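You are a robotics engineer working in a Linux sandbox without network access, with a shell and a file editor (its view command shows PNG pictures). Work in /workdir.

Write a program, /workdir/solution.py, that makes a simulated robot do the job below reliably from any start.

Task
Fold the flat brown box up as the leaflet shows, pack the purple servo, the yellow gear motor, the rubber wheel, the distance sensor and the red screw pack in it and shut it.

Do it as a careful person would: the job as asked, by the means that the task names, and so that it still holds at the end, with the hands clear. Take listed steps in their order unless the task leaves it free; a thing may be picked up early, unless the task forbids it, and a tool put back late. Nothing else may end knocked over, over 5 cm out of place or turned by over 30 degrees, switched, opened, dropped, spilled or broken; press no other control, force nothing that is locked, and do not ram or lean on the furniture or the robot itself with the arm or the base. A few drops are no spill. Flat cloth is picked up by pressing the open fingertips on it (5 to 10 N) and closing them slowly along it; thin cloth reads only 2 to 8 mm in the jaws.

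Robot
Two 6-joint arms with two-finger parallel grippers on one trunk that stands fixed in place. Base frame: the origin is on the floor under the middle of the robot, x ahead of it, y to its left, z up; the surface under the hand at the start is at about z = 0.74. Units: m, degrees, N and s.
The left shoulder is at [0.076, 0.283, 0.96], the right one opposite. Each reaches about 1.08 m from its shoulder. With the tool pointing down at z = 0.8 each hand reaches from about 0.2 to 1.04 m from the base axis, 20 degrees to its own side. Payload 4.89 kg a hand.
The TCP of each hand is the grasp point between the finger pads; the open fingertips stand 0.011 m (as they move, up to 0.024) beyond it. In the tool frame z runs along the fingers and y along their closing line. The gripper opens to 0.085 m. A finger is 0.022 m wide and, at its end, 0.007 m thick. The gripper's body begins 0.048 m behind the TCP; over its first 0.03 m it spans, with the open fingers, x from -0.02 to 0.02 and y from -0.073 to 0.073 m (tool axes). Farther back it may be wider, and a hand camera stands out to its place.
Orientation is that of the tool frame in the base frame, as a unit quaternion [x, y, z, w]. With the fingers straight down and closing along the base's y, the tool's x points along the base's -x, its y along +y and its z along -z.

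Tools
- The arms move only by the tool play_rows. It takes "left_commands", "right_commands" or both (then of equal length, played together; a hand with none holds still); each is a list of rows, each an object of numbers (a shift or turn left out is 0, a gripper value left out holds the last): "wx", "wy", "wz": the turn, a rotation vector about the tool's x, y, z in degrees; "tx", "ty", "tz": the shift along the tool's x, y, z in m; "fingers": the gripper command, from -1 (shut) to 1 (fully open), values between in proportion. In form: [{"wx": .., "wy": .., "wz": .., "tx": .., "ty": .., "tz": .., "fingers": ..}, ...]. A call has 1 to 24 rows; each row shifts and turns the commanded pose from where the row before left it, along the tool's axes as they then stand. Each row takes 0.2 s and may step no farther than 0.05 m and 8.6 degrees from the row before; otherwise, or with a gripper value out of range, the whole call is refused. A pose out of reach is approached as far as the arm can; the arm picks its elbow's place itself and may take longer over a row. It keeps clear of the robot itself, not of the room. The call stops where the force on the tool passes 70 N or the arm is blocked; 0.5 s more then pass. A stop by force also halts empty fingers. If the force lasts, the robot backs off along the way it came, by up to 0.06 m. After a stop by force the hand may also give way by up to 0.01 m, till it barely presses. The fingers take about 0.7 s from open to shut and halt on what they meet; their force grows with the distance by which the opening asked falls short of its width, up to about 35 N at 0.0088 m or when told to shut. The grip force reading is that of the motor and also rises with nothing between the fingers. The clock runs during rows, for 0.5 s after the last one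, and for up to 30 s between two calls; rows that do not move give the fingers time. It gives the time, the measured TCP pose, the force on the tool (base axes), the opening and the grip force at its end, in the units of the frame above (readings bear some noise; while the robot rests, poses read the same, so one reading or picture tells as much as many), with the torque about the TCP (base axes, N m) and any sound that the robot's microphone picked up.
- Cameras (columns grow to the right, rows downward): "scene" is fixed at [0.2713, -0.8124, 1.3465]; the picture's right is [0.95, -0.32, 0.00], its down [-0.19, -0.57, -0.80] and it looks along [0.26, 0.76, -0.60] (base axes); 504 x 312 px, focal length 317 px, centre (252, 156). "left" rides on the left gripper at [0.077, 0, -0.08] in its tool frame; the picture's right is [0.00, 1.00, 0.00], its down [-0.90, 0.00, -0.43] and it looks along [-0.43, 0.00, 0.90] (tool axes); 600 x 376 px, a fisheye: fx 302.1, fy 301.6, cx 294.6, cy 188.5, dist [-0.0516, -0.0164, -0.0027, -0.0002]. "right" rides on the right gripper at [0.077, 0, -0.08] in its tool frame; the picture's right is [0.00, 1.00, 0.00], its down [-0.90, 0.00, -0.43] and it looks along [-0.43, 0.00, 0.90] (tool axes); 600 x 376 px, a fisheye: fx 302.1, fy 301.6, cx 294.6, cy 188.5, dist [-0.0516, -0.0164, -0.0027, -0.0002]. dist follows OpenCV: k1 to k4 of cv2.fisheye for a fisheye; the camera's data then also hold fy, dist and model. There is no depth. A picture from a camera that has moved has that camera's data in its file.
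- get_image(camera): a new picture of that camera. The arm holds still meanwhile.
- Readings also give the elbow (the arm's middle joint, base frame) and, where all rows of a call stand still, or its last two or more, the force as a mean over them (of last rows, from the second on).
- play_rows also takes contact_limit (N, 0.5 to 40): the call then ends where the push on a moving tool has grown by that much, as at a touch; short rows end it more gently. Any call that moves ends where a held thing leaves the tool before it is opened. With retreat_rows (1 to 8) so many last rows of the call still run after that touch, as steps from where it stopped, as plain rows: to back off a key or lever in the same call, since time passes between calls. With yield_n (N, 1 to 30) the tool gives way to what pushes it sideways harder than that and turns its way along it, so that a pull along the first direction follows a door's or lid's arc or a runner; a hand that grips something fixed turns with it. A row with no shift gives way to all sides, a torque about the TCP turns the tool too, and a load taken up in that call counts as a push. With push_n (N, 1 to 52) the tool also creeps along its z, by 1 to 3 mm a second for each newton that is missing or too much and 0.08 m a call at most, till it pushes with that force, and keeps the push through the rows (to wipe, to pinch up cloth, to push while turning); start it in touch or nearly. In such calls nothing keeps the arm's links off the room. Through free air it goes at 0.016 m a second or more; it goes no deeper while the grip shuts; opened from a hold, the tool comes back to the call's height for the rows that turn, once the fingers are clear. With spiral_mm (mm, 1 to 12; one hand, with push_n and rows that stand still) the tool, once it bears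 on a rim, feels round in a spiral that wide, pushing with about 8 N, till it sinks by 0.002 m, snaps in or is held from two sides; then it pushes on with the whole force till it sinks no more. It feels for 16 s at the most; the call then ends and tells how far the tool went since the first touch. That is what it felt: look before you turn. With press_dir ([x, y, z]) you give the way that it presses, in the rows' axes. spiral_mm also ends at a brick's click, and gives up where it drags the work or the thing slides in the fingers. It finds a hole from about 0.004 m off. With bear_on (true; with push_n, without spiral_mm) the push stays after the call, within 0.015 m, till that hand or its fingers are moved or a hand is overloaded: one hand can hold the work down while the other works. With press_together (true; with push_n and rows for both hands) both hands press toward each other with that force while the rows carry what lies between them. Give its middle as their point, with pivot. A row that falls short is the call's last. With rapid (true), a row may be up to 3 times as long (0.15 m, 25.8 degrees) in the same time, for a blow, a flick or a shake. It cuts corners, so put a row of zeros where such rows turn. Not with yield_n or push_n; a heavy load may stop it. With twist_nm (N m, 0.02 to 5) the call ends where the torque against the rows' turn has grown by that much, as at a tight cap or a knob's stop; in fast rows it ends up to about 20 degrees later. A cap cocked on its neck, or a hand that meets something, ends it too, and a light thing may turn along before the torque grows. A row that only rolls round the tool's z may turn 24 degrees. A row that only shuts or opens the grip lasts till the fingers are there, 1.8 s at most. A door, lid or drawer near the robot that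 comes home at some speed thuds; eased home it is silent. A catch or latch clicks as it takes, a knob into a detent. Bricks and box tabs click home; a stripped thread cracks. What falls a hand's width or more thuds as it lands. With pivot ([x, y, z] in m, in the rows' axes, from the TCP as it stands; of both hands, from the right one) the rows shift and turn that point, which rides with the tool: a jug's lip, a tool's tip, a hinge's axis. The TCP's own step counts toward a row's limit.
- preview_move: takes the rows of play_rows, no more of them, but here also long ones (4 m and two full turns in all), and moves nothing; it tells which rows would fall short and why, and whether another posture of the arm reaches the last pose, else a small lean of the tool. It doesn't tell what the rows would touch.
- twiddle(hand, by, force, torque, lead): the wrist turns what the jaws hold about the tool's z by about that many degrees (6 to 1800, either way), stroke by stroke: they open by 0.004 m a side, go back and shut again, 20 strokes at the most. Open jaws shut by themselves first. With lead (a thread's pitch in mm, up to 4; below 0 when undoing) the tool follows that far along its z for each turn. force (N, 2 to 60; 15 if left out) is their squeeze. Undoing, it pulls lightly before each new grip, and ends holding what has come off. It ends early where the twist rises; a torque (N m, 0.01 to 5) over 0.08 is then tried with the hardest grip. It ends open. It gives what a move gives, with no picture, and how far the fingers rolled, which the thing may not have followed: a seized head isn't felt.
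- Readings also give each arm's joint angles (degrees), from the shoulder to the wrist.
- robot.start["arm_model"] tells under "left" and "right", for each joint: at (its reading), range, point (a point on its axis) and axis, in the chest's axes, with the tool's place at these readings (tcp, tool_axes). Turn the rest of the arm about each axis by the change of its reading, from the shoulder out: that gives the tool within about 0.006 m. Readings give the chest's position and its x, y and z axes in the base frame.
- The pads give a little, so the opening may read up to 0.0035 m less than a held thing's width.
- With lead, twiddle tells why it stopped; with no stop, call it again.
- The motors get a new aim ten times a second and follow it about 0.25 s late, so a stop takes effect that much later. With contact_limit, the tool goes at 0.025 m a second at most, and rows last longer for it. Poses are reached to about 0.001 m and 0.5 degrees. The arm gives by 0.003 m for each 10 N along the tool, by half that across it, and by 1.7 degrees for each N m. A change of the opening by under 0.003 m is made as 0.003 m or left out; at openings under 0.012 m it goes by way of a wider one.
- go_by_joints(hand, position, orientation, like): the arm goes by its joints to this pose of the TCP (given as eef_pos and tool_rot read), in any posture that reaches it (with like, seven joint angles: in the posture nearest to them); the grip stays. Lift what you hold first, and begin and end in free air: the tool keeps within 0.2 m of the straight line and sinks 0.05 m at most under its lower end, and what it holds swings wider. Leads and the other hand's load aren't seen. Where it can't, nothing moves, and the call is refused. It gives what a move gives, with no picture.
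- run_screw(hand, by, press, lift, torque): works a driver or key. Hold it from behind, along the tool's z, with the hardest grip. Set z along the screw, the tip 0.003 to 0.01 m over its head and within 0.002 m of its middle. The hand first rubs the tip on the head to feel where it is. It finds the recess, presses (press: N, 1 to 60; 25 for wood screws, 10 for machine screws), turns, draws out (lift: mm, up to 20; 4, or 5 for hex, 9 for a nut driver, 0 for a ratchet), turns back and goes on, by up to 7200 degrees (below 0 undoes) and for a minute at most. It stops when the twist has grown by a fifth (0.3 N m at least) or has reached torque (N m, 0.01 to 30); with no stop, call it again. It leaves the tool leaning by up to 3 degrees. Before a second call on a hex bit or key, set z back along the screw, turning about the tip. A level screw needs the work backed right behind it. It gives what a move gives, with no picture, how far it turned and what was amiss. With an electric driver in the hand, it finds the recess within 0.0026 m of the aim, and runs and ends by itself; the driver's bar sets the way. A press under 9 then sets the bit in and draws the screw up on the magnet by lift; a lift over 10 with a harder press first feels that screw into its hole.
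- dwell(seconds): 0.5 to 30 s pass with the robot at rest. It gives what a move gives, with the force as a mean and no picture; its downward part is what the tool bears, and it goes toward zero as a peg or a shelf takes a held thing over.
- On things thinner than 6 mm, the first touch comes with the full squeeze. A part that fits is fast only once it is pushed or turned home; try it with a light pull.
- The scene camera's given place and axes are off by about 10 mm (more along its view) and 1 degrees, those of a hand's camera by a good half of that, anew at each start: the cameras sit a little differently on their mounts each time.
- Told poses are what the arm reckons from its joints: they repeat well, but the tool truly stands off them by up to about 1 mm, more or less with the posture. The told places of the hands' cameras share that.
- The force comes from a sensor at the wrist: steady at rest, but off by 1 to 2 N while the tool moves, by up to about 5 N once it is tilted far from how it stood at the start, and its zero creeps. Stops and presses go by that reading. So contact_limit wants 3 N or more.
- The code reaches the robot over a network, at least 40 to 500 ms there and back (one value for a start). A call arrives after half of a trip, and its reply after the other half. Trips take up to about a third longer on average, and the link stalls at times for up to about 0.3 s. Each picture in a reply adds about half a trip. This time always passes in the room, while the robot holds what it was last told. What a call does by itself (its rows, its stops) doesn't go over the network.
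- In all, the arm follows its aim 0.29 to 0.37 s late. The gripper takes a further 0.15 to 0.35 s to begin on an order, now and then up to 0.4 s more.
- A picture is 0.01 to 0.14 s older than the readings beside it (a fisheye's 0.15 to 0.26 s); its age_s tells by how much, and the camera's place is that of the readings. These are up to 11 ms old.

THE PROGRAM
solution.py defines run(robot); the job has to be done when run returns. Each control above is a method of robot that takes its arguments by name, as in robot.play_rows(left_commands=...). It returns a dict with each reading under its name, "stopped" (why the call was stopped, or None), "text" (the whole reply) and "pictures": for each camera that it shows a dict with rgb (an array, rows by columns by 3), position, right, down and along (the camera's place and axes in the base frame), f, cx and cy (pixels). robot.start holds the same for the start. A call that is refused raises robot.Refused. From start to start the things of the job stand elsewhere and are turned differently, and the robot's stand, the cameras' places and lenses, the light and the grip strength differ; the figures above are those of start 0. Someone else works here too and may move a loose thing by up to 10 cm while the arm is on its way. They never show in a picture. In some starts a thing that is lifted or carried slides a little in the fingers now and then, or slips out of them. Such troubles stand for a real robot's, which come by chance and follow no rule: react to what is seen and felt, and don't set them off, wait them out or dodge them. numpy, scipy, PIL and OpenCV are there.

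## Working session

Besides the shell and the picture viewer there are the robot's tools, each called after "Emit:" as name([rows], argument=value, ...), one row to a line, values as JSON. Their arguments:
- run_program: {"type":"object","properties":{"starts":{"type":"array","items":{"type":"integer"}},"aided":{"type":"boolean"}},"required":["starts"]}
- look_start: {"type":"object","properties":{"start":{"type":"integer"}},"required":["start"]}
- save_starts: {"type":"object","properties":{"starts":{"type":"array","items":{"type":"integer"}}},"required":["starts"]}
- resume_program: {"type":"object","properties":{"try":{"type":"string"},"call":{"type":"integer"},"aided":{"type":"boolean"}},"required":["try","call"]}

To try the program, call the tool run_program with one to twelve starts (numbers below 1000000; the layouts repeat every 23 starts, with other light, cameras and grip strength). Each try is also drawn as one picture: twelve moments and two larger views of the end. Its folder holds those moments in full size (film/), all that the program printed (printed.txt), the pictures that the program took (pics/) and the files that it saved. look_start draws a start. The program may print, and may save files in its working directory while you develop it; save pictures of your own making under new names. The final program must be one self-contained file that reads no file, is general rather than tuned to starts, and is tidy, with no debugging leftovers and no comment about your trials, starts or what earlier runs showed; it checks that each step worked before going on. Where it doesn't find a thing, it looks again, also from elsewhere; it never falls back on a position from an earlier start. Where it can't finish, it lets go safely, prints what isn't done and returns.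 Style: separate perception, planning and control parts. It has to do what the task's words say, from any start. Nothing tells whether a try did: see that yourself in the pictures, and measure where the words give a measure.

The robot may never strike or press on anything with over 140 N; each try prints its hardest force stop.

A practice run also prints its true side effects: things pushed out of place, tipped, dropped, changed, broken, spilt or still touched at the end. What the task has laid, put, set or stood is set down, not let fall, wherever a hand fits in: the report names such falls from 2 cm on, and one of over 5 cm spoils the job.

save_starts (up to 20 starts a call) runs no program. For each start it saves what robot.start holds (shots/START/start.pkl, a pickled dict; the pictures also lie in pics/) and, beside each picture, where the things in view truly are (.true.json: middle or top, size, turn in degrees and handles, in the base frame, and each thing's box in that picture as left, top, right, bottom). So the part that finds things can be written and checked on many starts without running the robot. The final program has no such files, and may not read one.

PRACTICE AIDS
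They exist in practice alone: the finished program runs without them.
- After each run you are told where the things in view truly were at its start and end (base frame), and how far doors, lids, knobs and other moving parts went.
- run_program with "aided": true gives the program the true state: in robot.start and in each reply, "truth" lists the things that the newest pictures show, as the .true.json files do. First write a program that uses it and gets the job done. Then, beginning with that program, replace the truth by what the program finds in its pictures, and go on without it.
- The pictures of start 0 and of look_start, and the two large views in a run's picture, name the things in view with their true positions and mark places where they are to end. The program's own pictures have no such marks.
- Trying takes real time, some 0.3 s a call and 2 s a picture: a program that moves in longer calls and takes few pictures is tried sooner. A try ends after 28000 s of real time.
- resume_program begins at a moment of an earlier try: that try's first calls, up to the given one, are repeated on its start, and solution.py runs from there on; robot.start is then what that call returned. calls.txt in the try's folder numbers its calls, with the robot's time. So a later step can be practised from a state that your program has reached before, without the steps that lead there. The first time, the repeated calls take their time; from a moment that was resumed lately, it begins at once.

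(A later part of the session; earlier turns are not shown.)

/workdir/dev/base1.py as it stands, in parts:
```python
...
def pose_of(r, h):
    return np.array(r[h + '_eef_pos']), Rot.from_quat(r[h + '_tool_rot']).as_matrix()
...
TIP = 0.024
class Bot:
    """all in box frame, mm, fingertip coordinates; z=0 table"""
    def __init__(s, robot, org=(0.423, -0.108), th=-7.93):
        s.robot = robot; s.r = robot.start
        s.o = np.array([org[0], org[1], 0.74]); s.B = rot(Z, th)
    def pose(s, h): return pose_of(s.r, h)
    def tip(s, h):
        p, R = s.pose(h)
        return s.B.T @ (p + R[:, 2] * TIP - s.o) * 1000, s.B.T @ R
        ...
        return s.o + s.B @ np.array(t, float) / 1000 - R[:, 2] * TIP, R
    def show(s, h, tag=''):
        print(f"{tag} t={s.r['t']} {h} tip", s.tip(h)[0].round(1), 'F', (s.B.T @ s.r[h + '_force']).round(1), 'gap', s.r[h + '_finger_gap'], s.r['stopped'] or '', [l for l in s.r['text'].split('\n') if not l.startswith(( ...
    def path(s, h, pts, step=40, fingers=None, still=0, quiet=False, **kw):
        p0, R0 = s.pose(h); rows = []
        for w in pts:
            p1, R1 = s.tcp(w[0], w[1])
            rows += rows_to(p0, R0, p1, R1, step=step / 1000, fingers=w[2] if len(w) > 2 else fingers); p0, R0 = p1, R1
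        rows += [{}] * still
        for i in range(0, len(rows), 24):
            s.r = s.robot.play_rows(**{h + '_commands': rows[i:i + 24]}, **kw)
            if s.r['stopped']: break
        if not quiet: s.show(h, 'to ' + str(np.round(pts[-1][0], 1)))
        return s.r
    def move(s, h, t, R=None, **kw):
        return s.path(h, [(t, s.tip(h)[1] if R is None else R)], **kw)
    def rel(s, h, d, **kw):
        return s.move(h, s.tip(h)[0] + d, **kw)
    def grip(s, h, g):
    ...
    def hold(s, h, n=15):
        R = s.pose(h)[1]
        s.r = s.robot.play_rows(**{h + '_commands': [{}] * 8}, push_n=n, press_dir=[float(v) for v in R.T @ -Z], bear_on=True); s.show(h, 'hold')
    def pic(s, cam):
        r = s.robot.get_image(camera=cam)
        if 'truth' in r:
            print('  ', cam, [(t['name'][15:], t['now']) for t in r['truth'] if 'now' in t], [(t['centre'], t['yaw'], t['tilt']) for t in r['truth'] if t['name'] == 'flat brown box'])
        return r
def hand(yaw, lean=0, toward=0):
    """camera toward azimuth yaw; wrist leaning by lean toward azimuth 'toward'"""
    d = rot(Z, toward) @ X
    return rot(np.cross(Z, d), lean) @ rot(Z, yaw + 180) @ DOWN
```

View /tmp/a.png

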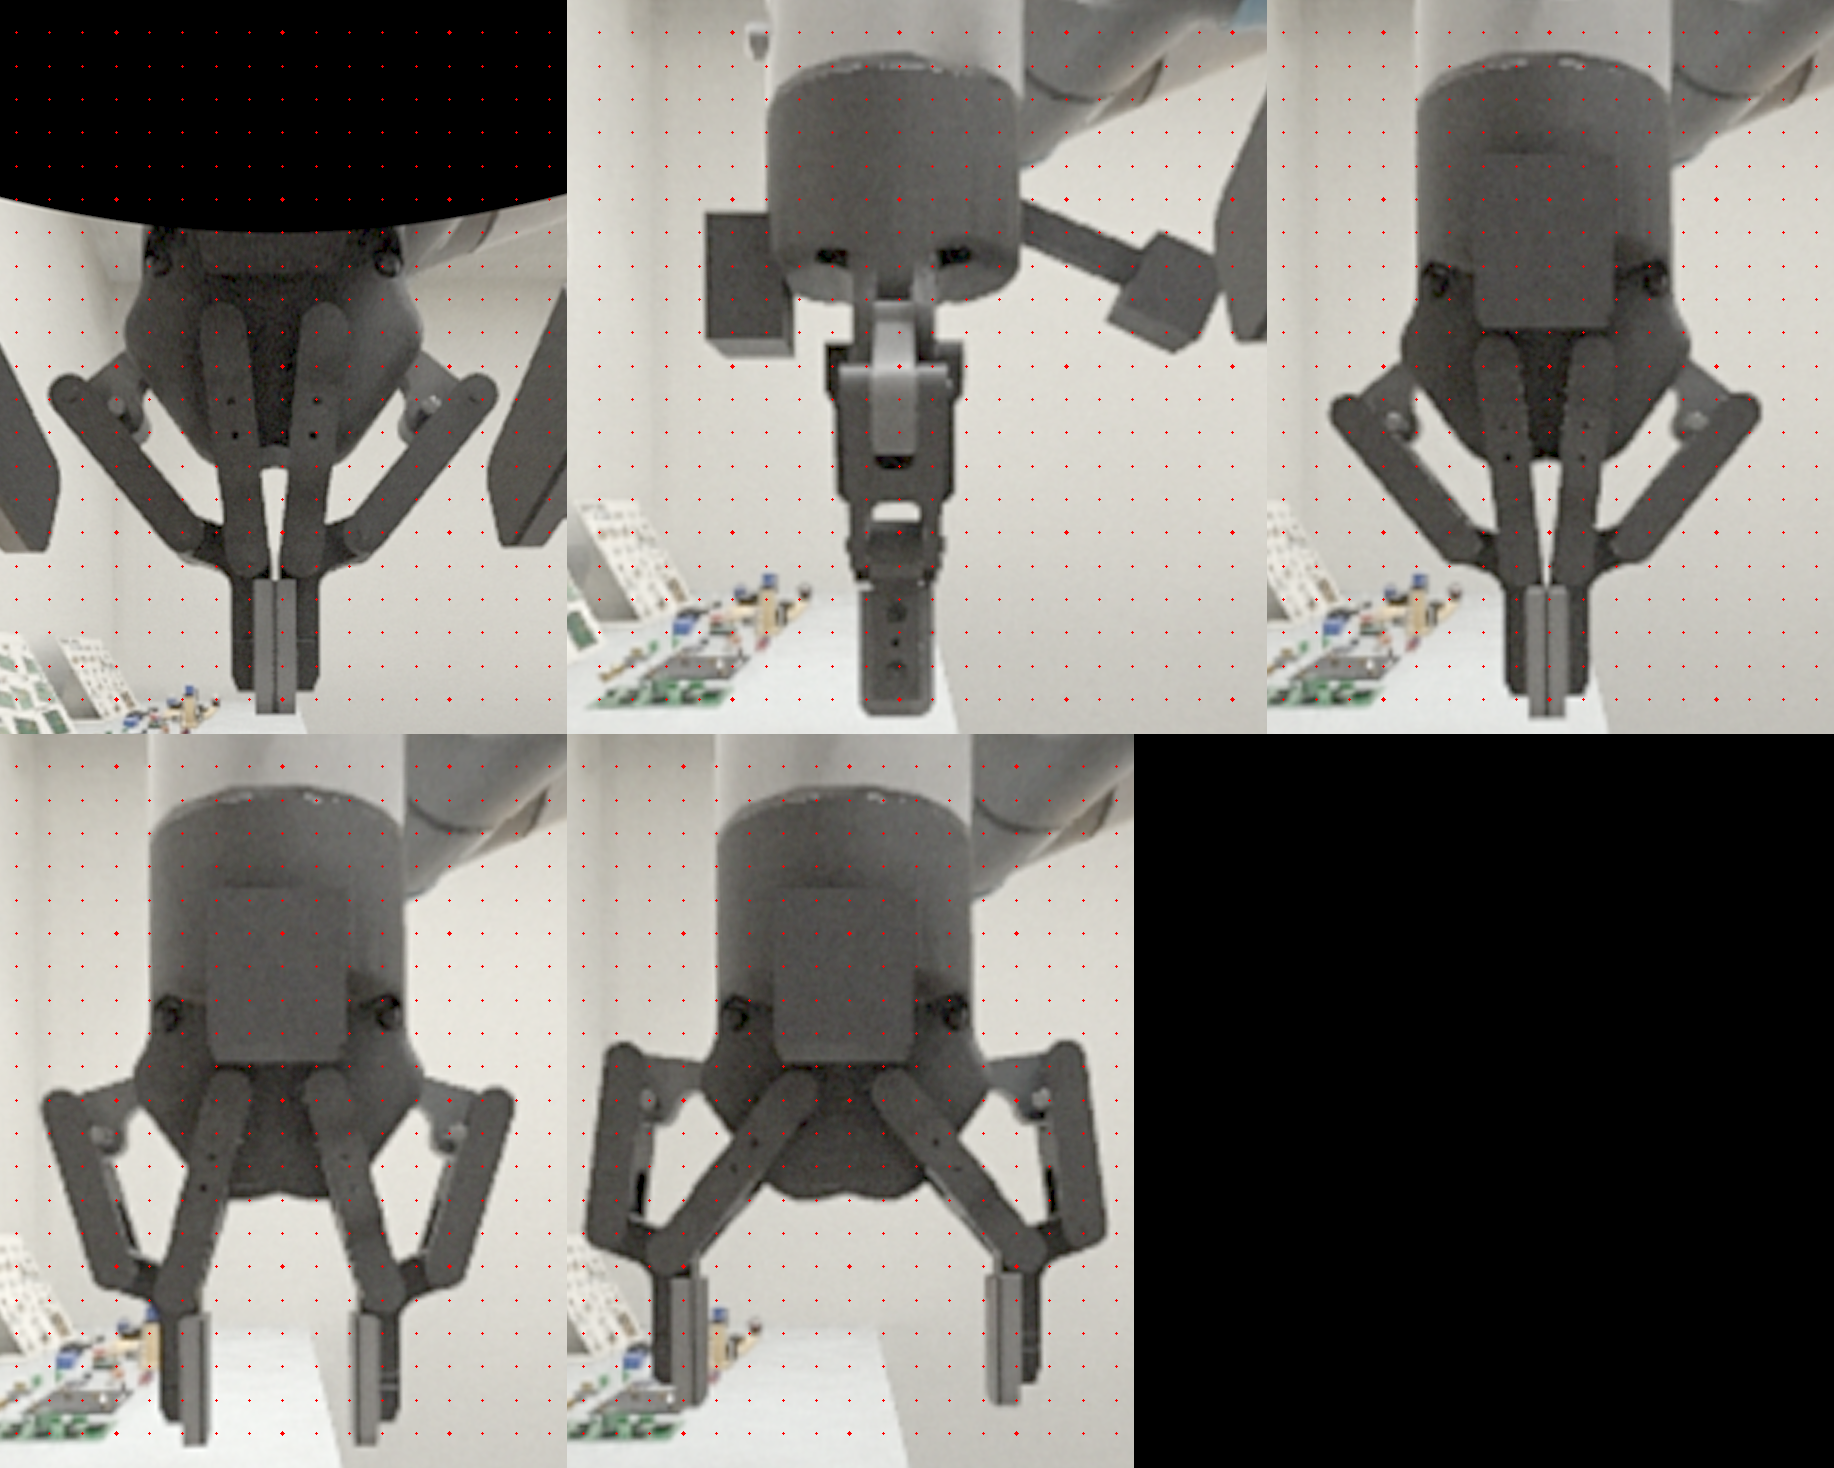

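```bash
cd /workdir/dev; python3 - <<'E'
s=open('base1.py').read()
s=s.replace("s.r['stopped'] or '', [l for l in s.r['text'].split('\\n') if not l.startswith(('t:', 'left', 'right', 'chest'))])","[l[:60] for l in s.r['text'].split('\\n') if not l.startswith(('t:', 'left', 'right', 'chest'))] or '')")
open('base1.py','w').write(s)
E
cat > e4.py <<'E'
def run(robot):
    b = Bot(robot)
    Rl = hand(0)
    b.move('left', [158, 20, 100], Rl)
    b.move('left', [158, 20, 8], Rl)
    b.move('left', [158, 20, -5], Rl, step=0.7, contact_limit=3)
    z = b.tip('left')[0][2]
    b.move('left', [157, 20, z + 0.7], Rl)
    b.move('left', [146, 20, z + 0.7], Rl, step=0.5, contact_limit=4)
    b.r = robot.dwell(seconds=0.5); b.show('left'); b.show('right')
    b.pic('left')
    a0, _, z0 = b.tip('left')[0]
    R = 53.5
    def at(t):
        t = math.radians(t)
        return [a0 - 1 - R * (1 - math.cos(t)) + 1.5*math.sin(t), 20, z0 + R * math.sin(t)]
    b.move('left', at(0), Rl, still=2)
    for t0, t1 in ((0, 5), (5, 10), (10, 20), (20, 30), (30, 45)):
        b.path('left', [(at(t), Rl) for t in np.linspace(t0, t1, 4)[1:]], still=3)
        b.pic('left')
    b.pic('scene')
E
cat base1.py e4.py > ../solution.py
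```

```text
(no output)
```

Emit:
resume_program(try="004_start0", call=7, aided=true)

```text
start 0: the program ran to its end; ended at 40 s after 19 calls; force stops 0; side effects: spares is still touched; picture: runs/006_start0/film.png
truly, at the start (base frame, m): flat brown box middle [0.423, -0.108, 0.741], turned 172.0 degrees; purple servo middle [0.495, 0.162, 0.75], turned 114.0 degrees; flat brown box inside top [0.423, -0.11, 0.743], turned 172.0 degrees; yellow gear motor middle [0.727, 0.214, 0.749], turned 131.0 degrees; rubber wheel middle [0.597, 0.21, 0.749], turned 67.0 degrees; distance sensor middle [0.707, 0.032, 0.749], turned -121.0 degrees; red screw pack middle [0.629, -0.004, 0.749], turned 67.0 degrees; box leaflet middle [0.817, -0.257, 0.873], turned -87.0 degrees; flat brown box left back ear middle [0.519, -0.235, 0.741], turned to 0.0 degrees (shut 90.0, open 0.0); flat brown box left side middle [0.535, -0.124, 0.741], turned to -0.0 degrees (shut 90.0, open 0.0); flat brown box left lid wing middle [0.494, -0.345, 0.741], turned to 0.0 degrees (shut 90.0, open 0.0); flat brown box left front ear middle [0.551, -0.013, 0.741], turned to -0.0 degrees (shut 90.0, open 0.0); flat brown box back wall middle [0.407, -0.221, 0.741], turned to -0.0 degrees (shut 90.0, open 0.0); flat brown box lid middle [0.392, -0.327, 0.741], turned to 0.0 degrees (shut 90.0, open 0.0); flat brown box inner wall middle [0.447, 0.063, 0.741], turned to -0.0 degrees (shut 90.0, open 0.0); flat brown box lid flap middle [0.378, -0.43, 0.741], turned to 0.0 degrees (shut 90.0, open 0.0)
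truly, at the end (base frame, m): flat brown box middle [0.423, -0.108, 0.741], turned 172.0 degrees; purple servo middle [0.495, 0.162, 0.75], turned 114.0 degrees; flat brown box inside top [0.423, -0.11, 0.743], turned 172.0 degrees; rubber wheel middle [0.597, 0.21, 0.749], turned 67.0 degrees; distance sensor middle [0.707, 0.032, 0.749], turned -121.0 degrees; red screw pack middle [0.629, -0.004, 0.749], turned 67.0 degrees; flat brown box left side middle [0.535, -0.123, 0.742], turned to 0.5 degrees (shut 90.0, open 0.0); flat brown box back wall middle [0.408, -0.22, 0.741], turned to 0.1 degrees (shut 90.0, open 0.0); flat brown box right side middle [0.311, -0.093, 0.742], turned to 0.1 degrees (shut 90.0, open 0.0); flat brown box left front ear middle [0.55, -0.011, 0.742], turned to -0.0 degrees (shut 90.0, open 0.0); flat brown box right back ear middle [0.296, -0.204, 0.742], turned to 0.0 degrees (shut 90.0, open 0.0); flat brown box left back ear middle [0.52, -0.235, 0.742], turned to 0.0 degrees (shut 90.0, open 0.0); flat brown box front wall middle [0.438, 0.004, 0.741], turned to -0.0 degrees (shut 90.0, open 0.0); flat brown box right front ear middle [0.326, 0.019, 0.742], turned to -0.0 degrees (shut 90.0, open 0.0); flat brown box wall top middle [0.442, 0.034, 0.742], turned to -0.0 degrees (shut 90.0, open 0.0); flat brown box lid middle [0.393, -0.327, 0.742], turned to -0.0 degrees (shut 90.0, open 0.0)
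truly, parts that move: flat brown box left back ear turns from 90 (shut) to 0 (open) degrees: 0 at the start, 0 to 0 on the way, 0 at the end; flat brown box left side turns from 90 (shut) to 0 (open) degrees: -0 at the start, -0 to 4.3 on the way, 0.5 at the end; flat brown box left lid wing turns from 90 (shut) to 0 (open) degrees: 0 at the start, 0 to 0 on the way, 0 at the end; flat brown box left front ear turns from 90 (shut) to 0 (open) degrees: -0 at the start, -0 to -0 on the way, -0 at the end; flat brown box back wall turns from 90 (shut) to 0 (open) degrees: -0 at the start, -0 to 0.1 on the way, 0.1 at the end; flat brown box lid turns from 90 (shut) to 0 (open) degrees: 0 at the start, 0 to 0 on the way, -0 at the end; flat brown box inner wall turns from 90 (shut) to 0 (open) degrees: -0 at the start, -0 to -0 on the way, -0 at the end; flat brown box lid flap turns from 90 (shut) to 0 (open) degrees: 0 at the start, 0 to 0 on the way, 0 at the end
 0.2 -0.1  0. ] gap 0.0 ['stopped in row 20 (left hand): the force on the tool changed']
 t=28.2 left tip [150.2  19.8   1.2] F [-0.  -0.4 -0.1] gap 0.0 
 t=28.2 right tip [-20.5 -30.1   6.2] F [-1.5 -0.1 14.7] gap 0.0 
   left [('left side', 0.4), ('back wall', 0.0), ('right side', 0.1), ('left front ear', -0.0), ('right back ear', 0.0), ('left back ear', 0.0), ('front wall', -0.0), ('right front ear', -0.0), ('wall top', -0.0)] [([0.423, -0.108, 0.741], 172.0, 0)]
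to [149.2  20.    1.2] t=29.6 left tip [150.2  20.    1.6] F [ 2.6 -0.7 -0.4] gap 0.0 
to [149.1  20.    5.9] t=31.5 left tip [149.6  20.5   4.7] F [ 4.9 -0.9 -1.8] gap 0.0 
   left [('left side', 4.3), ('back wall', 0.1), ('right side', 0.1), ('left front ear', -0.0), ('right back ear', 0.0), ('left back ear', 0.0), ('front wall', -0.0), ('right front ear', -0.0), ('wall top', -0.0)] [([0.423, -0.108, 0.741], 172.0, 0)]
to [148.6  20.   10.5] t=33.5 left tip [146.6  20.1  10.6] F [-0.2 -0.2 -0.5] gap 0.0 
   left [('left side', 0.5), ('back wall', 0.1), ('right side', 0.1), ('left front ear', -0.0), ('right back ear', 0.0), ('left back ear', 0.0), ('front wall', -0.0), ('right front ear', -0.0), ('wall top', -0.0)] [([0.423, -0.108, 0.741], 172.0, 0)]
to [146.5  20.   19.5] t=35.4 left tip [147.3  19.3  19.9] F [-0.1 -0.  -0.6] gap 0.0 
   left [('left side', 0.5), ('back wall', 0.1), ('right side', 0.1), ('left front ear', -0.0), ('right back ear', 0.0), ('left back ear', 0.0), ('front wall', -0.0), ('right front ear', -0.0), ('wall top', -0.0)] [([0.423, -0.108, 0.741], 172.0, 0)]
to [142.8  20.   28. ] t=37.4 left tip [142.8  20.6  27.8] F [-0.2 -0.2 -0.6] gap 0.0 
   left [('left side', 0.5), ('back wall', 0.1), ('right side', 0.1), ('left front ear', -0.0), ('right back ear', 0.0), ('left back ear', 0.0), ('front wall', -0.0), ('right front ear', -0.0), ('wall top', -0.0)] [([0.423, -0.108, 0.741], 172.0, 0)]
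to [134.6  20.   39. ] t=39.4 left tip [134.   19.5  39.2] F [ 0.1 -0.4 -0.4] gap 0.0 
   left [('left side', 0.5), ('back wall', 0.1), ('right side', 0.1), ('left front ear', -0.0), ('right back ear', 0.0), ('left back ear', 0.0), ('front wall', -0.0), ('right front ear', -0.0), ('wall top', -0.0)] [([0.423, -0.108, 0.741], 172.0, 0)]
   scene [('left side', 0.5), ('back wall', 0.1), ('right side', 0.1), ('left front ear', -0.0), ('right back ear', 0.0), ('left back ear', 0.0), ('front wall', -0.0), ('right front ear', -0.0), ('wall top', -0.0)] [([0.423, -0.108, 0.741], 172.0, 0)]
```

```bash
cd /workdir/dev; python3 - <<'E'
s=open('base1.py').read()
s=s.replace("""        s.o = np.array""","""        s.cmd = {h: pose_of(s.r, h) for h in ('left', 'right')}
        s.o = np.array""")
s=s.replace("p0, R0 = s.pose(h); rows = []","p0, R0 = s.cmd[h]; rows = []")
s=s.replace("""            if s.r['stopped']: break
""","""            if s.r['stopped']: break
        s.cmd[h] = s.pose(h) if s.r['stopped'] else (p0, R0)
""")
s=s.replace("s.show(h, 'hold')","s.show(h, 'hold'); s.cmd[h] = s.pose(h)")
s=s.replace("""    def rel(s, h, d, **kw):
        return s.move(h, s.tip(h)[0] + d, **kw)""","""    def aim(s, h):
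        p, R = s.cmd[h]
        return s.B.T @ (p + R[:, 2] * TIP - s.o) * 1000, s.B.T @ R
    def sync(s, h): s.cmd[h] = s.pose(h)
    def rel(s, h, d, **kw):
        return s.move(h, s.aim(h)[0] + d, **kw)""")
s=s.replace("s.tip(h)[1] if R is None","s.aim(h)[1] if R is None")
s=s.replace("[(t['name'][15:], t['now']) for t in r['truth'] if 'now' in t]","' '.join(f\"{''.join(w[0] for w in t['name'][15:].split())}={t['now']}\" for t in r['truth'] if 'now' in t)")
s=s.replace("l[:60] for l","l[:40] for l")
open('base1.py','w').write(s)
E
cat > e4.py <<'E'
def run(robot):
    b = Bot(robot)
    Rl = hand(0)
    b.move('left', [158, 20, 100], Rl)
    b.move('left', [156, 20, 8], Rl)
    b.move('left', [156, 20, -5], Rl, step=0.7, contact_limit=3)
    z = b.tip('left')[0][2]
    b.move('left', [148.7, 20, z-0.3], Rl, step=2, still=2)
    R = 53.5
    def at(t):
        t = math.radians(t)
        return [148.7 - R * (1 - math.cos(t)) + 1.5*math.sin(t), 20, z - 0.3 + R * math.sin(t)]
    b.path('left', [(at(t), Rl) for t in (4, 10, 20, 30)], still=3)
    b.pic('left')
    b.move('left', [175, 20, 28], Rl); b.pic('left')
    b.r = robot.dwell(seconds=5); b.pic('left')
    b.move('left', [160, 20, 2], Rl)
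    for ang in (45, 60, 75, 90, 105, 120):
        t = math.radians(ang)
        zt = 25 if ang > 50 else 15
        if ang == 45:
            a = 86.5 + 11 + (zt - 1.5) / math.tan(t) 
            b.move('left', [150, 20, 2], Rl)
        a = 86.5 + 11 + (53.5 * math.cos(t) + 1.5*math.sin(t) if ang <= 90 else (40 - 1.5) / math.tan(t) + 1.5 / math.sin(t))
        zt = 53.5 * math.sin(t) - 14
        b.move('left', [a, 20, min(zt, 40) if ang <= 90 else 40], Rl, step=8, still=3); b.pic('left')
        b.move('left', [a + 35, 20, zt-10], Rl); b.pic('left')
    b.r = robot.dwell(seconds=20); b.pic('left')
    b.pic('scene')
E
cat base1.py e4.py > ../solution.py
```

```text
(no output)
```

Emit:
resume_program(try="004_start0", call=7, aided=true)

```text
start 0: the program ran to its end; ended at 76 s after 39 calls; force stops 0; side effects: spares is still touched; picture: runs/007_start0/film.png
truly, at the start (base frame, m): flat brown box middle [0.423, -0.108, 0.741], turned 172.0 degrees; purple servo middle [0.495, 0.162, 0.75], turned 114.0 degrees; flat brown box inside top [0.423, -0.11, 0.743], turned 172.0 degrees; yellow gear motor middle [0.727, 0.214, 0.749], turned 131.0 degrees; rubber wheel middle [0.597, 0.21, 0.749], turned 67.0 degrees; distance sensor middle [0.707, 0.032, 0.749], turned -121.0 degrees; red screw pack middle [0.629, -0.004, 0.749], turned 67.0 degrees; box leaflet middle [0.817, -0.257, 0.873], turned -87.0 degrees; flat brown box left back ear middle [0.519, -0.235, 0.741], turned to 0.0 degrees (shut 90.0, open 0.0); flat brown box left side middle [0.535, -0.124, 0.741], turned to -0.0 degrees (shut 90.0, open 0.0); flat brown box left lid wing middle [0.494, -0.345, 0.741], turned to 0.0 degrees (shut 90.0, open 0.0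); flat brown box left front ear middle [0.551, -0.013, 0.741], turned to -0.0 degrees (shut 90.0, open 0.0); flat brown box back wall middle [0.407, -0.221, 0.741], turned to -0.0 degrees (shut 90.0, open 0.0); flat brown box lid middle [0.392, -0.327, 0.741], turned to 0.0 degrees (shut 90.0, open 0.0); flat brown box inner wall middle [0.447, 0.063, 0.741], turned to -0.0 degrees (shut 90.0, open 0.0); flat brown box lid flap middle [0.378, -0.43, 0.741], turned to 0.0 degrees (shut 90.0, open 0.0)
truly, at the end (base frame, m): flat brown box middle [0.422, -0.108, 0.741], turned 173.0 degrees; purple servo middle [0.495, 0.162, 0.75], turned 114.0 degrees; flat brown box inside top [0.422, -0.109, 0.743], turned 173.0 degrees; yellow gear motor middle [0.727, 0.214, 0.749], turned 131.0 degrees; rubber wheel middle [0.597, 0.21, 0.749], turned 67.0 degrees; distance sensor middle [0.707, 0.032, 0.749], turned -121.0 degrees; red screw pack middle [0.629, -0.004, 0.749], turned 67.0 degrees; flat brown box left side middle [0.534, -0.122, 0.742], turned to 0.0 degrees (shut 90.0, open 0.0); flat brown box back wall middle [0.408, -0.22, 0.741], turned to 0.1 degrees (shut 90.0, open 0.0); flat brown box right side middle [0.31, -0.093, 0.742], turned to 0.1 degrees (shut 90.0, open 0.0); flat brown box left front ear middle [0.548, -0.01, 0.742], turned to -0.0 degrees (shut 90.0, open 0.0); flat brown box right back ear middle [0.296, -0.205, 0.742], turned to 0.1 degrees (shut 90.0, open 0.0); flat brown box left back ear middle [0.52, -0.234, 0.742], turned to 0.0 degrees (shut 90.0, open 0.0); flat brown box front wall middle [0.436, 0.005, 0.742], turned to 0.0 degrees (shut 90.0, open 0.0); flat brown box right front ear middle [0.324, 0.018, 0.742], turned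 to -0.0 degrees (shut 90.0, open 0.0); flat brown box wall top middle [0.44, 0.034, 0.742], turned to 0.0 degrees (shut 90.0, open 0.0)
truly, parts that move: flat brown box left back ear turns from 90 (shut) to 0 (open) degrees: 0 at the start, 0 to 0 on the way, 0 at the end; flat brown box left side turns from 90 (shut) to 0 (open) degrees: -0 at the start, -0 to -0 on the way, 0 at the end; flat brown box left lid wing turns from 90 (shut) to 0 (open) degrees: 0 at the start, 0 to 0 on the way, 0 at the end; flat brown box left front ear turns from 90 (shut) to 0 (open) degrees: -0 at the start, -0 to -0 on the way, -0 at the end; flat brown box back wall turns from 90 (shut) to 0 (open) degrees: -0 at the start, -0 to 0.1 on the way, 0.1 at the end; flat brown box lid turns from 90 (shut) to 0 (open) degrees: 0 at the start, -0.1 to 0 on the way, -0.1 at the end; flat brown box inner wall turns from 90 (shut) to 0 (open) degrees: -0 at the start, -0 to -0 on the way, 0 at the end; flat brown box lid flap turns from 90 (shut) to 0 (open) degrees: 0 at the start, 0 to 0 on the way, 0 at the end
0.1 lfe=-0.0 rbe=0.0 lbe=0.0 fw=0.1 rfe=-0.0 wt=0.0 [([0.422, -0.108, 0.741], 173.0, 0)]
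to [171.4  20.   13.8] t=37.1 left tip [171.1  19.8  13.6] F [-0.7 -0.2 -0.4] gap 0.0 
   left ls=0.0 bw=0.1 rs=0.1 rbe=0.0 lfe=-0.0 lbe=0.0 fw=0.1 rfe=-0.0 wt=0.0 [([0.422, -0.108, 0.741], 173.0, 0)]
to [125.5  20.   32.3] t=39.8 left tip [125.7  19.7  31.6] F [-0.1 -0.3 -0.4] gap 0.0 
   left ls=0.0 bw=0.1 rs=0.1 lfe=-0.0 rbe=0.0 lbe=0.0 fw=0.1 rfe=-0.0 wt=0.0 [([0.422, -0.108, 0.741], 173.0, 0)]
to [160.5  20.   22.3] t=40.8 left tip [160.1  20.   22.1] F [-0.5 -0.1 -0.5] gap 0.0 
   left ls=0.0 bw=0.1 rs=0.1 lfe=-0.0 rbe=0.0 lbe=0.0 fw=0.1 rfe=-0.0 wt=0.0 [([0.422, -0.108, 0.741], 173.0, 0)]
to [112.8  20.   37.7] t=43.6 left tip [113.1  19.6  37.4] F [-0.1 -0.4 -0.1] gap 0.0 
   left ls=0.0 bw=0.1 rs=0.1 lfe=-0.0 rbe=0.1 lbe=0.0 fw=0.0 wt=0.0 l=-0.1 [([0.422, -0.108, 0.741], 173.0, 0)]
to [147.8  20.   27.7] t=44.5 left tip [148.2  19.6  27.7] F [-0.5 -0.1 -0.3] gap 0.0 
   left ls=0.0 bw=0.1 rs=0.1 lfe=-0.0 rbe=0.1 lbe=0.0 fw=0.0 rfe=-0.0 wt=0.0 [([0.422, -0.108, 0.741], 173.0, 0)]
to [99.  20.  39.5] t=47.3 left tip [98.9 20.2 38.8] F [ 0.1  0.  -0.4] gap 0.0 
   left ls=0.0 bw=0.1 rs=0.1 lfe=-0.0 rbe=0.1 lbe=0.0 fw=0.0 wt=0.0 l=-0.1 [([0.422, -0.108, 0.741], 173.0, 0)]
to [134.   20.   29.5] t=48.2 left tip [134.3  19.8  29.4] F [-0.4  0.  -0.5] gap 0.0 
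   left ls=0.0 bw=0.1 rs=0.1 lfe=-0.0 rbe=0.1 lbe=0.0 fw=0.0 rfe=-0.0 wt=0.0 [([0.422, -0.108, 0.741], 173.0, 0)]
to [88.7 20.  40. ] t=50.8 left tip [88.9 20.  40.1] F [ 0.1  0.1 -0.4] gap 0.0 
   left ls=0.0 bw=0.1 rs=0.1 lfe=-0.0 rbe=0.1 fw=0.0 lbe=0.0 wt=0.0 l=-0.1 [([0.422, -0.108, 0.741], 173.0, 0)]
to [123.7  20.   27.7] t=51.8 left tip [124.1  19.9  27.4] F [-0.6 -0.4 -0.2] gap 0.0 
   left ls=0.0 bw=0.1 rs=0.1 lfe=-0.0 rbe=0.1 lbe=0.0 fw=0.0 rfe=-0.0 wt=0.0 [([0.422, -0.108, 0.741], 173.0, 0)]
to [77. 20. 40.] t=54.5 left tip [77.4 20.1 40.3] F [ 0.1  0.1 -0.3] gap 0.0 
   left ls=0.0 bw=0.1 rs=0.1 rbe=0.1 lfe=-0.0 fw=0.0 lbe=0.0 wt=0.0 iw=0.0 [([0.422, -0.108, 0.741], 173.0, 0)]
to [112.   20.   22.3] t=55.5 left tip [112.2  19.6  23. ] F [-0.6  0.3 -0.3] gap 0.0 
   left ls=0.0 bw=0.1 rs=0.1 lfe=-0.0 rbe=0.1 lbe=0.0 fw=0.0 rfe=-0.0 wt=0.0 [([0.422, -0.108, 0.741], 173.0, 0)]
   left ls=0.0 bw=0.1 rs=0.1 lfe=-0.0 rbe=0.1 lbe=0.0 fw=0.0 rfe=-0.0 wt=0.0 [([0.422, -0.108, 0.741], 173.0, 0)]
   scene ls=0.0 bw=0.1 rs=0.1 lfe=-0.0 rbe=0.1 lbe=0.0 fw=0.0 rfe=-0.0 wt=0.0 [([0.422, -0.108, 0.741], 173.0, 0)]
```

```bash
cd /workdir; cat $(ls -d runs/* | tail -1)/printed.txt | cut -c1-110
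```

```text
to [158  20 100] t=17.1 left tip [158.5  20.7  99.5] F [ 0.  -0.2  0.1] gap 0.0 
to [156  20   8] t=18.4 left tip [155.7  20.9   8.3] F [ 0.1 -0.3  0.3] gap 0.0 
to [156  20  -5] t=21.6 left tip [156.1  21.1   0.3] F [-0.  -0.5  1. ] gap 0.0 ['stopped in row 13 (left hand
to [148.7  20.    0. ] t=23.5 left tip [150.2  19.7   0.5] F [ 5.4 -1.1  0.3] gap 0.0 
to [142.3  20.   26.8] t=25.6 left tip [142.   19.4  26.2] F [-0.4 -0.3 -0.6] gap 0.0 
   left ls=0.0 bw=0.0 rs=0.1 lfe=-0.0 rbe=0.0 lbe=0.0 fw=-0.0 rfe=-0.0 wt=-0.0 [([0.423, -0.108, 0.741], 172.0
to [175  20  28] t=26.6 left tip [174.7  19.5  28.1] F [-0.2 -0.4 -0.2] gap 0.0 
   left ls=0.0 bw=0.0 rs=0.1 rbe=0.0 lfe=-0.0 lbe=0.0 fw=-0.0 rfe=-0.0 wt=-0.0 [([0.423, -0.108, 0.741], 172.0
   left ls=0.0 bw=0.0 rs=0.1 rbe=0.0 lfe=-0.0 lbe=0.0 fw=-0.0 rfe=-0.0 wt=-0.0 [([0.423, -0.108, 0.741], 172.0
to [160  20   2] t=33.1 left tip [160.3  19.2   2.3] F [-0.2 -0.3  0. ] gap 0.0 
to [150  20   2] t=34.0 left tip [150.1  19.6   1.3] F [ 0.4 -0.2 -0.2] gap 0.0 
to [136.4  20.   23.8] t=36.1 left tip [136.   19.8  24. ] F [-0.3 -0.6 -0.5] gap 0.0 
   left ls=0.0 bw=0.1 rs=0.1 lfe=-0.0 rbe=0.0 lbe=0.0 fw=0.1 rfe=-0.0 wt=0.0 [([0.422, -0.108, 0.741], 173.0, 
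to [171.4  20.   13.8] t=37.1 left tip [171.1  19.8  13.6] F [-0.7 -0.2 -0.4] gap 0.0 
   left ls=0.0 bw=0.1 rs=0.1 rbe=0.0 lfe=-0.0 lbe=0.0 fw=0.1 rfe=-0.0 wt=0.0 [([0.422, -0.108, 0.741], 173.0, 
to [125.5  20.   32.3] t=39.8 left tip [125.7  19.7  31.6] F [-0.1 -0.3 -0.4] gap 0.0 
   left ls=0.0 bw=0.1 rs=0.1 lfe=-0.0 rbe=0.0 lbe=0.0 fw=0.1 rfe=-0.0 wt=0.0 [([0.422, -0.108, 0.741], 173.0, 
to [160.5  20.   22.3] t=40.8 left tip [160.1  20.   22.1] F [-0.5 -0.1 -0.5] gap 0.0 
   left ls=0.0 bw=0.1 rs=0.1 lfe=-0.0 rbe=0.0 lbe=0.0 fw=0.1 rfe=-0.0 wt=0.0 [([0.422, -0.108, 0.741], 173.0, 
to [112.8  20.   37.7] t=43.6 left tip [113.1  19.6  37.4] F [-0.1 -0.4 -0.1] gap 0.0 
   left ls=0.0 bw=0.1 rs=0.1 lfe=-0.0 rbe=0.1 lbe=0.0 fw=0.0 wt=0.0 l=-0.1 [([0.422, -0.108, 0.741], 173.0, 0)
to [147.8  20.   27.7] t=44.5 left tip [148.2  19.6  27.7] F [-0.5 -0.1 -0.3] gap 0.0 
   left ls=0.0 bw=0.1 rs=0.1 lfe=-0.0 rbe=0.1 lbe=0.0 fw=0.0 rfe=-0.0 wt=0.0 [([0.422, -0.108, 0.741], 173.0, 
to [99.  20.  39.5] t=47.3 left tip [98.9 20.2 38.8] F [ 0.1  0.  -0.4] gap 0.0 
   left ls=0.0 bw=0.1 rs=0.1 lfe=-0.0 rbe=0.1 lbe=0.0 fw=0.0 wt=0.0 l=-0.1 [([0.422, -0.108, 0.741], 173.0, 0)
to [134.   20.   29.5] t=48.2 left tip [134.3  19.8  29.4] F [-0.4  0.  -0.5] gap 0.0 
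   left ls=0.0 bw=0.1 rs=0.1 lfe=-0.0 rbe=0.1 lbe=0.0 fw=0.0 rfe=-0.0 wt=0.0 [([0.422, -0.108, 0.741], 173.0, 
to [88.7 20.  40. ] t=50.8 left tip [88.9 20.  40.1] F [ 0.1  0.1 -0.4] gap 0.0 
   left ls=0.0 bw=0.1 rs=0.1 lfe=-0.0 rbe=0.1 fw=0.0 lbe=0.0 wt=0.0 l=-0.1 [([0.422, -0.108, 0.741], 173.0, 0)
to [123.7  20.   27.7] t=51.8 left tip [124.1  19.9  27.4] F [-0.6 -0.4 -0.2] gap 0.0 
   left ls=0.0 bw=0.1 rs=0.1 lfe=-0.0 rbe=0.1 lbe=0.0 fw=0.0 rfe=-0.0 wt=0.0 [([0.422, -0.108, 0.741], 173.0, 
to [77. 20. 40.] t=54.5 left tip [77.4 20.1 40.3] F [ 0.1  0.1 -0.3] gap 0.0 
   left ls=0.0 bw=0.1 rs=0.1 rbe=0.1 lfe=-0.0 fw=0.0 lbe=0.0 wt=0.0 iw=0.0 [([0.422, -0.108, 0.741], 173.0, 0)
to [112.   20.   22.3] t=55.5 left tip [112.2  19.6  23. ] F [-0.6  0.3 -0.3] gap 0.0 
   left ls=0.0 bw=0.1 rs=0.1 lfe=-0.0 rbe=0.1 lbe=0.0 fw=0.0 rfe=-0.0 wt=0.0 [([0.422, -0.108, 0.741], 173.0, 
   left ls=0.0 bw=0.1 rs=0.1 lfe=-0.0 rbe=0.1 lbe=0.0 fw=0.0 rfe=-0.0 wt=0.0 [([0.422, -0.108, 0.741], 173.0, 
   scene ls=0.0 bw=0.1 rs=0.1 lfe=-0.0 rbe=0.1 lbe=0.0 fw=0.0 rfe=-0.0 wt=0.0 [([0.422, -0.108, 0.741], 173.0,
```

```bash
cd /workdir/dev; python3 - <<'E'
s=open('base1.py').read()
i=s.index("    def show"); j=s.index("    def path")
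s=s[:i]+'''    def show(s, h, tag=''):
        x = [l[:22] for l in s.r['text'].split('\\n') if not l.startswith(('t:', 'left', 'right', 'chest'))]
        f = lambda v: ','.join(f'{u:.1f}' for u in v)
        print(f"{tag} {h[0]} {f(s.tip(h)[0])} F {f(s.B.T @ s.r[h + '_force'])}", *x)
'''+s[j:]
s=s.replace("s.show(h, 'to ' + str(np.round(pts[-1][0], 1)))","s.show(h)")
i=s.index("    def pic"); j=s.index("def hand")
s=s[:i]+'''    def pic(s, cam):
        r = s.robot.get_image(camera=cam)
        if 'truth' in r:
            s.ang = {''.join(w[0] for w in t['name'][15:].split()): t['now'] for t in r['truth'] if 'now' in t}
            print('   ', ' '.join(f'{k}={v}' for k, v in s.ang.items() if abs(v) > 0.25), *[(t['centre'][:2], t['yaw'], t['tilt']) for t in r['truth'] if t['name'] == 'flat brown box' and (t['yaw'] != 172 or t['tilt'])])
        return r
'''+s[j:]
open('base1.py','w').write(s)
E
cat > e4.py <<'E'
def run(robot):
    b = Bot(robot)
    Rl = hand(0)
    b.move('left', [158, -30, 100], Rl, quiet=True)
    b.move('left', [156, -30, 8], Rl, quiet=True)
    b.move('left', [156, -30, -5], Rl, step=0.7, contact_limit=3)
    z = b.tip('left')[0][2]
    R = 53.5
    for A in (148.5, 147):
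        b.move('left', [156, -30, z], Rl, step=8, quiet=True)
        b.move('left', [A, -30, z-0.3], Rl, step=2, still=2)
        def at(t):
            t = math.radians(t)
            return [A - R * (1 - math.cos(t)) + 1.5*math.sin(t), -30, z - 0.3 + R * math.sin(t)]
        for t in (1.5, 3, 5, 7, 10, 14, 20, 28):
            b.path('left', [(at(t), Rl)], still=2)
            b.pic('left')
            if b.ang['ls'] < t / 4 and t > 4: break
        else: break
        b.move('left', [160, -30, 20], Rl, quiet=True)
E
cat base1.py e4.py > ../solution.py
```

```text
(no output)
```

Emit:
resume_program(try="004_start0", call=7, aided=true)

```text
start 0: the program ran to its end; ended at 48 s after 35 calls; force stops 0; side effects: spares is still touched; picture: runs/008_start0/film.png
truly, at the start (base frame, m): flat brown box middle [0.423, -0.108, 0.741], turned 172.0 degrees; purple servo middle [0.495, 0.162, 0.75], turned 114.0 degrees; flat brown box inside top [0.423, -0.11, 0.743], turned 172.0 degrees; yellow gear motor middle [0.727, 0.214, 0.749], turned 131.0 degrees; rubber wheel middle [0.597, 0.21, 0.749], turned 67.0 degrees; distance sensor middle [0.707, 0.032, 0.749], turned -121.0 degrees; red screw pack middle [0.629, -0.004, 0.749], turned 67.0 degrees; box leaflet middle [0.817, -0.257, 0.873], turned -87.0 degrees; flat brown box left back ear middle [0.519, -0.235, 0.741], turned to 0.0 degrees (shut 90.0, open 0.0); flat brown box left side middle [0.535, -0.124, 0.741], turned to -0.0 degrees (shut 90.0, open 0.0); flat brown box left lid wing middle [0.494, -0.345, 0.741], turned to 0.0 degrees (shut 90.0, open 0.0); flat brown box left front ear middle [0.551, -0.013, 0.741], turned to -0.0 degrees (shut 90.0, open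 0.0); flat brown box back wall middle [0.407, -0.221, 0.741], turned to -0.0 degrees (shut 90.0, open 0.0); flat brown box lid middle [0.392, -0.327, 0.741], turned to 0.0 degrees (shut 90.0, open 0.0); flat brown box inner wall middle [0.447, 0.063, 0.741], turned to -0.0 degrees (shut 90.0, open 0.0); flat brown box lid flap middle [0.378, -0.43, 0.741], turned to 0.0 degrees (shut 90.0, open 0.0)
truly, at the end (base frame, m): flat brown box middle [0.422, -0.108, 0.741], turned 172.0 degrees; purple servo middle [0.495, 0.162, 0.75], turned 114.0 degrees; flat brown box inside top [0.422, -0.11, 0.743], turned 172.0 degrees; rubber wheel middle [0.597, 0.21, 0.749], turned 67.0 degrees; distance sensor middle [0.707, 0.032, 0.749], turned -121.0 degrees; red screw pack middle [0.629, -0.004, 0.749], turned 67.0 degrees; flat brown box left side middle [0.534, -0.123, 0.741], turned to 0.0 degrees (shut 90.0, open 0.0); flat brown box back wall middle [0.407, -0.22, 0.741], turned to 0.1 degrees (shut 90.0, open 0.0); flat brown box right side middle [0.31, -0.093, 0.742], turned to 0.1 degrees (shut 90.0, open 0.0); flat brown box left back ear middle [0.519, -0.235, 0.742], turned to 0.0 degrees (shut 90.0, open 0.0); flat brown box right back ear middle [0.295, -0.204, 0.742], turned to 0.1 degrees (shut 90.0, open 0.0); flat brown box front wall middle [0.437, 0.004, 0.742], turned to -0.0 degrees (shut 90.0, open 0.0); flat brown box left front ear middle [0.549, -0.012, 0.742], turned to -0.0 degrees (shut 90.0, open 0.0); flat brown box right front ear middle [0.325, 0.019, 0.742], turned to -0.0 degrees (shut 90.0, open 0.0); flat brown box wall top middle [0.441, 0.034, 0.742], turned to -0.0 degrees (shut 90.0, open 0.0); flat brown box lid middle [0.393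, -0.327, 0.742], turned to -0.0 degrees (shut 90.0, open 0.0)
truly, parts that move: flat brown box left back ear turns from 90 (shut) to 0 (open) degrees: 0 at the start, 0 to 0 on the way, 0 at the end; flat brown box left side turns from 90 (shut) to 0 (open) degrees: -0 at the start, -0 to 12.6 on the way, 0 at the end; flat brown box left lid wing turns from 90 (shut) to 0 (open) degrees: 0 at the start, 0 to 0 on the way, 0 at the end; flat brown box left front ear turns from 90 (shut) to 0 (open) degrees: -0 at the start, -0 to -0 on the way, -0 at the end; flat brown box back wall turns from 90 (shut) to 0 (open) degrees: -0 at the start, -0 to 0.1 on the way, 0.1 at the end; flat brown box lid turns from 90 (shut) to 0 (open) degrees: 0 at the start, 0 to 0 on the way, -0 at the end; flat brown box inner wall turns from 90 (shut) to 0 (open) degrees: -0 at the start, -0 to -0 on the way, -0 at the end; flat brown box lid flap turns from 90 (shut) to 0 (open) degrees: 0 at the start, 0 to 0 on the way, 0 at the end
 l 156.4,-29.1,0.3 F -0.4,-0.5,0.2 stopped in row 15 (lef
 l 150.3,-30.8,0.4 F 5.9,-2.0,-0.1
 l 150.3,-30.4,1.3 F 5.8,-2.0,-0.9
    ls=1.0
 l 150.2,-30.2,2.3 F 3.7,0.8,-1.2
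    ls=2.2
 l 150.1,-30.1,4.4 F 6.1,-0.4,-1.5
    ls=4.2
 l 149.7,-30.4,6.1 F 6.5,-0.2,-1.9
    ls=6.1
 l 149.4,-30.4,8.8 F 5.8,-0.2,-1.7
    ls=7.0
 l 146.9,-30.7,12.9 F -0.1,-0.3,-0.5
    
 l 150.1,-30.3,0.5 F 7.8,-2.1,-0.2
 l 149.7,-30.3,1.4 F 6.5,0.3,-1.0
    ls=1.4
 l 149.6,-30.1,2.8 F 6.5,0.3,-1.4
    ls=2.6
 l 149.8,-30.1,4.1 F 6.6,-0.2,-1.7
    ls=4.4
 l 149.4,-30.2,6.3 F 6.6,0.2,-1.3
    ls=6.4
 l 149.1,-30.3,8.5 F 6.0,-0.3,-2.5
    ls=8.9
 l 148.4,-30.1,12.0 F 7.5,-0.5,-3.0
    ls=12.6
 l 143.8,-30.3,18.3 F 0.1,-0.5,-0.6
```

```bash
cd /workdir/dev; cat > e4.py <<'E'
def run(robot):
    b = Bot(robot)
    b.hold('right', 35)
    Rl = hand(0)
    b.move('left', [158, -30, 100], Rl, quiet=True)
    b.move('left', [156, -30, 8], Rl, quiet=True)
    b.move('left', [156, -30, -5], Rl, step=0.7, contact_limit=3)
    z = b.tip('left')[0][2]
    R = 53.5
    A = 145
    b.move('left', [A, -30, z-0.3], Rl, step=2, still=2)
    def at(t):
        t = math.radians(t)
        return [150.5 + (A - 150.5) * math.cos(t) - R * (1 - math.cos(t)) + 1.5*math.sin(t), -30, z - 0.3 + R * math.sin(t)]
    def rep():
        b.pic('left'); t = math.radians(b.ang['ls']); F = b.B.T @ b.r['left_force']
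        print('    rad %.1f tan %.1f' % (F[0]*math.cos(t)+F[2]*math.sin(t), F[0]*math.sin(t)-F[2]*math.cos(t)))
    for t in (5, 10, 15, 20, 25, 30, 38, 46):
        b.path('left', [(at(t), Rl)], still=2, step=3); rep()
        if b.ang['ls'] < t / 3: break
    b.rel('left', [25, 0, -5], quiet=True); b.pic('left')
    b.r = robot.dwell(seconds=10); b.pic('left')
E
cat base1.py e4.py > ../solution.py
```

```text
(no output)
```

Emit:
resume_program(try="004_start0", call=7, aided=true)

```text
start 0: the program ran to its end; ended at 43 s after 15 calls; force stops 0; side effects: spares is still touched; picture: runs/009_start0/film.png
truly, at the start (base frame, m): flat brown box middle [0.423, -0.108, 0.741], turned 172.0 degrees; purple servo middle [0.495, 0.162, 0.75], turned 114.0 degrees; flat brown box inside top [0.423, -0.11, 0.743], turned 172.0 degrees; yellow gear motor middle [0.727, 0.214, 0.749], turned 131.0 degrees; rubber wheel middle [0.597, 0.21, 0.749], turned 67.0 degrees; distance sensor middle [0.707, 0.032, 0.749], turned -121.0 degrees; red screw pack middle [0.629, -0.004, 0.749], turned 67.0 degrees; box leaflet middle [0.817, -0.257, 0.873], turned -87.0 degrees; flat brown box left back ear middle [0.519, -0.235, 0.741], turned to 0.0 degrees (shut 90.0, open 0.0); flat brown box left side middle [0.535, -0.124, 0.741], turned to -0.0 degrees (shut 90.0, open 0.0); flat brown box left lid wing middle [0.494, -0.345, 0.741], turned to 0.0 degrees (shut 90.0, open 0.0); flat brown box left front ear middle [0.551, -0.013, 0.741], turned to -0.0 degrees (shut 90.0, open 0.0); flat brown box back wall middle [0.407, -0.221, 0.741], turned to -0.0 degrees (shut 90.0, open 0.0); flat brown box lid middle [0.392, -0.327, 0.741],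 turned to 0.0 degrees (shut 90.0, open 0.0); flat brown box inner wall middle [0.447, 0.063, 0.741], turned to -0.0 degrees (shut 90.0, open 0.0); flat brown box lid flap middle [0.378, -0.43, 0.741], turned to 0.0 degrees (shut 90.0, open 0.0)
truly, at the end (base frame, m): flat brown box middle [0.423, -0.108, 0.741], turned 172.0 degrees; purple servo middle [0.495, 0.162, 0.75], turned 114.0 degrees; flat brown box inside top [0.423, -0.11, 0.743], turned 172.0 degrees; rubber wheel middle [0.597, 0.21, 0.749], turned 67.0 degrees; distance sensor middle [0.707, 0.032, 0.749], turned -121.0 degrees; red screw pack middle [0.629, -0.004, 0.749], turned 67.0 degrees; flat brown box left side middle [0.535, -0.124, 0.742], turned to 0.1 degrees (shut 90.0, open 0.0); flat brown box back wall middle [0.408, -0.22, 0.741], turned to 0.1 degrees (shut 90.0, open 0.0); flat brown box right side middle [0.311, -0.093, 0.742], turned to 0.1 degrees (shut 90.0, open 0.0); flat brown box left back ear middle [0.52, -0.235, 0.742], turned to 0.1 degrees (shut 90.0, open 0.0); flat brown box right back ear middle [0.296, -0.204, 0.742], turned to 0.1 degrees (shut 90.0, open 0.0); flat brown box front wall middle [0.439, 0.004, 0.742], turned to -0.0 degrees (shut 90.0, open 0.0); flat brown box left front ear middle [0.551, -0.012, 0.742], turned to -0.0 degrees (shut 90.0, open 0.0); flat brown box right front ear middle [0.327, 0.019, 0.742], turned to -0.0 degrees (shut 90.0, open 0.0); flat brown box wall top middle [0.443, 0.034, 0.742], turned to -0.0 degrees (shut 90.0, open 0.0); flat brown box lid middle [0.393, -0.327, 0.742], turned to -0.1 degrees (shut 90.0, open 0.0)
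truly, parts that move: flat brown box left back ear turns from 90 (shut) to 0 (open) degrees: 0 at the start, 0 to 0.1 on the way, 0.1 at the end; flat brown box left side turns from 90 (shut) to 0 (open) degrees: -0 at the start, -0 to 10.4 on the way, 0.1 at the end; flat brown box left lid wing turns from 90 (shut) to 0 (open) degrees: 0 at the start, 0 to 0 on the way, 0 at the end; flat brown box left front ear turns from 90 (shut) to 0 (open) degrees: -0 at the start, -0 to -0 on the way, -0 at the end; flat brown box back wall turns from 90 (shut) to 0 (open) degrees: -0 at the start, -0 to 0.1 on the way, 0.1 at the end; flat brown box lid turns from 90 (shut) to 0 (open) degrees: 0 at the start, -0.1 to 0 on the way, -0.1 at the end; flat brown box inner wall turns from 90 (shut) to 0 (open) degrees: -0 at the start, -0 to -0 on the way, -0 at the end; flat brown box lid flap turns from 90 (shut) to 0 (open) degrees: 0 at the start, 0 to 0 on the way, 0 at the end
hold r -20.5,-30.2,5.9 F -4.2,-1.3,35.8
 l 155.7,-29.3,0.7 F -0.3,-0.2,0.2 stopped in row 15 (lef
 l 150.5,-29.6,1.6 F 11.8,-1.0,0.3
 l 150.1,-29.7,5.4 F 12.1,1.1,-1.2
    ls=5.4
    rad 11.9 tan 2.3
 l 149.5,-29.5,10.0 F 12.1,-1.3,-1.6
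    ls=10.4
    rad 11.6 tan 3.8
 l 144.0,-29.9,13.6 F -0.8,-0.2,-0.3
    
    rad -0.8 tan 0.3
```

```bash
cd /workdir/dev; cat > e4.py <<'E'
def run(robot):
    b = Bot(robot)
    b.hold('right', 35)
    Rl = hand(0)
    b.move('left', [158, -30, 100], Rl, quiet=True)
    R = 53.5
    def rep():
        r = robot.get_image(camera='left'); a = [t['now'] for t in r['truth'] if t['name'].endswith('left side')][0]
        t = math.radians(a); F = b.B.T @ b.r['left_force']; p = b.tip('left')[0]
        corner = 1.5 + R * math.sin(t) - 1.5 * math.cos(t)
        print('  ang %.1f rad %.1f tan %.1f a %.1f up %.1f' % (a, F[0]*math.cos(t)+F[2]*math.sin(t), F[0]*math.sin(t)-F[2]*math.cos(t), p[0], p[2]-corner))
        return a
    for A, z in ((146, -2), (144, -2.5), (141, -3.5)):
        print(A, z)
        b.move('left', [155, -30, 8], Rl, quiet=True)
        b.move('left', [153, -30, -0.5], Rl, step=2, quiet=True)
        b.move('left', [A, -30, z], Rl, step=2, still=2)
        def at(t):
            t = math.radians(t)
            return [150.5 + (A - 150.5) * math.cos(t) - R * (1 - math.cos(t)) + 1.5*math.sin(t), -30, z + R * math.sin(t)]
        for t in (6, 11, 15, 19, 23, 28, 35, 45):
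            b.path('left', [(at(t), Rl)], still=2, step=2, quiet=True)
            if rep() < t / 3: break
        b.rel('left', [25, 0, 0], quiet=True); b.pic('left')
        if b.ang['ls'] > 3: break
    b.r = robot.dwell(seconds=10); b.pic('left')
E
cat base1.py e4.py > ../solution.py
```

```text
(no output)
```

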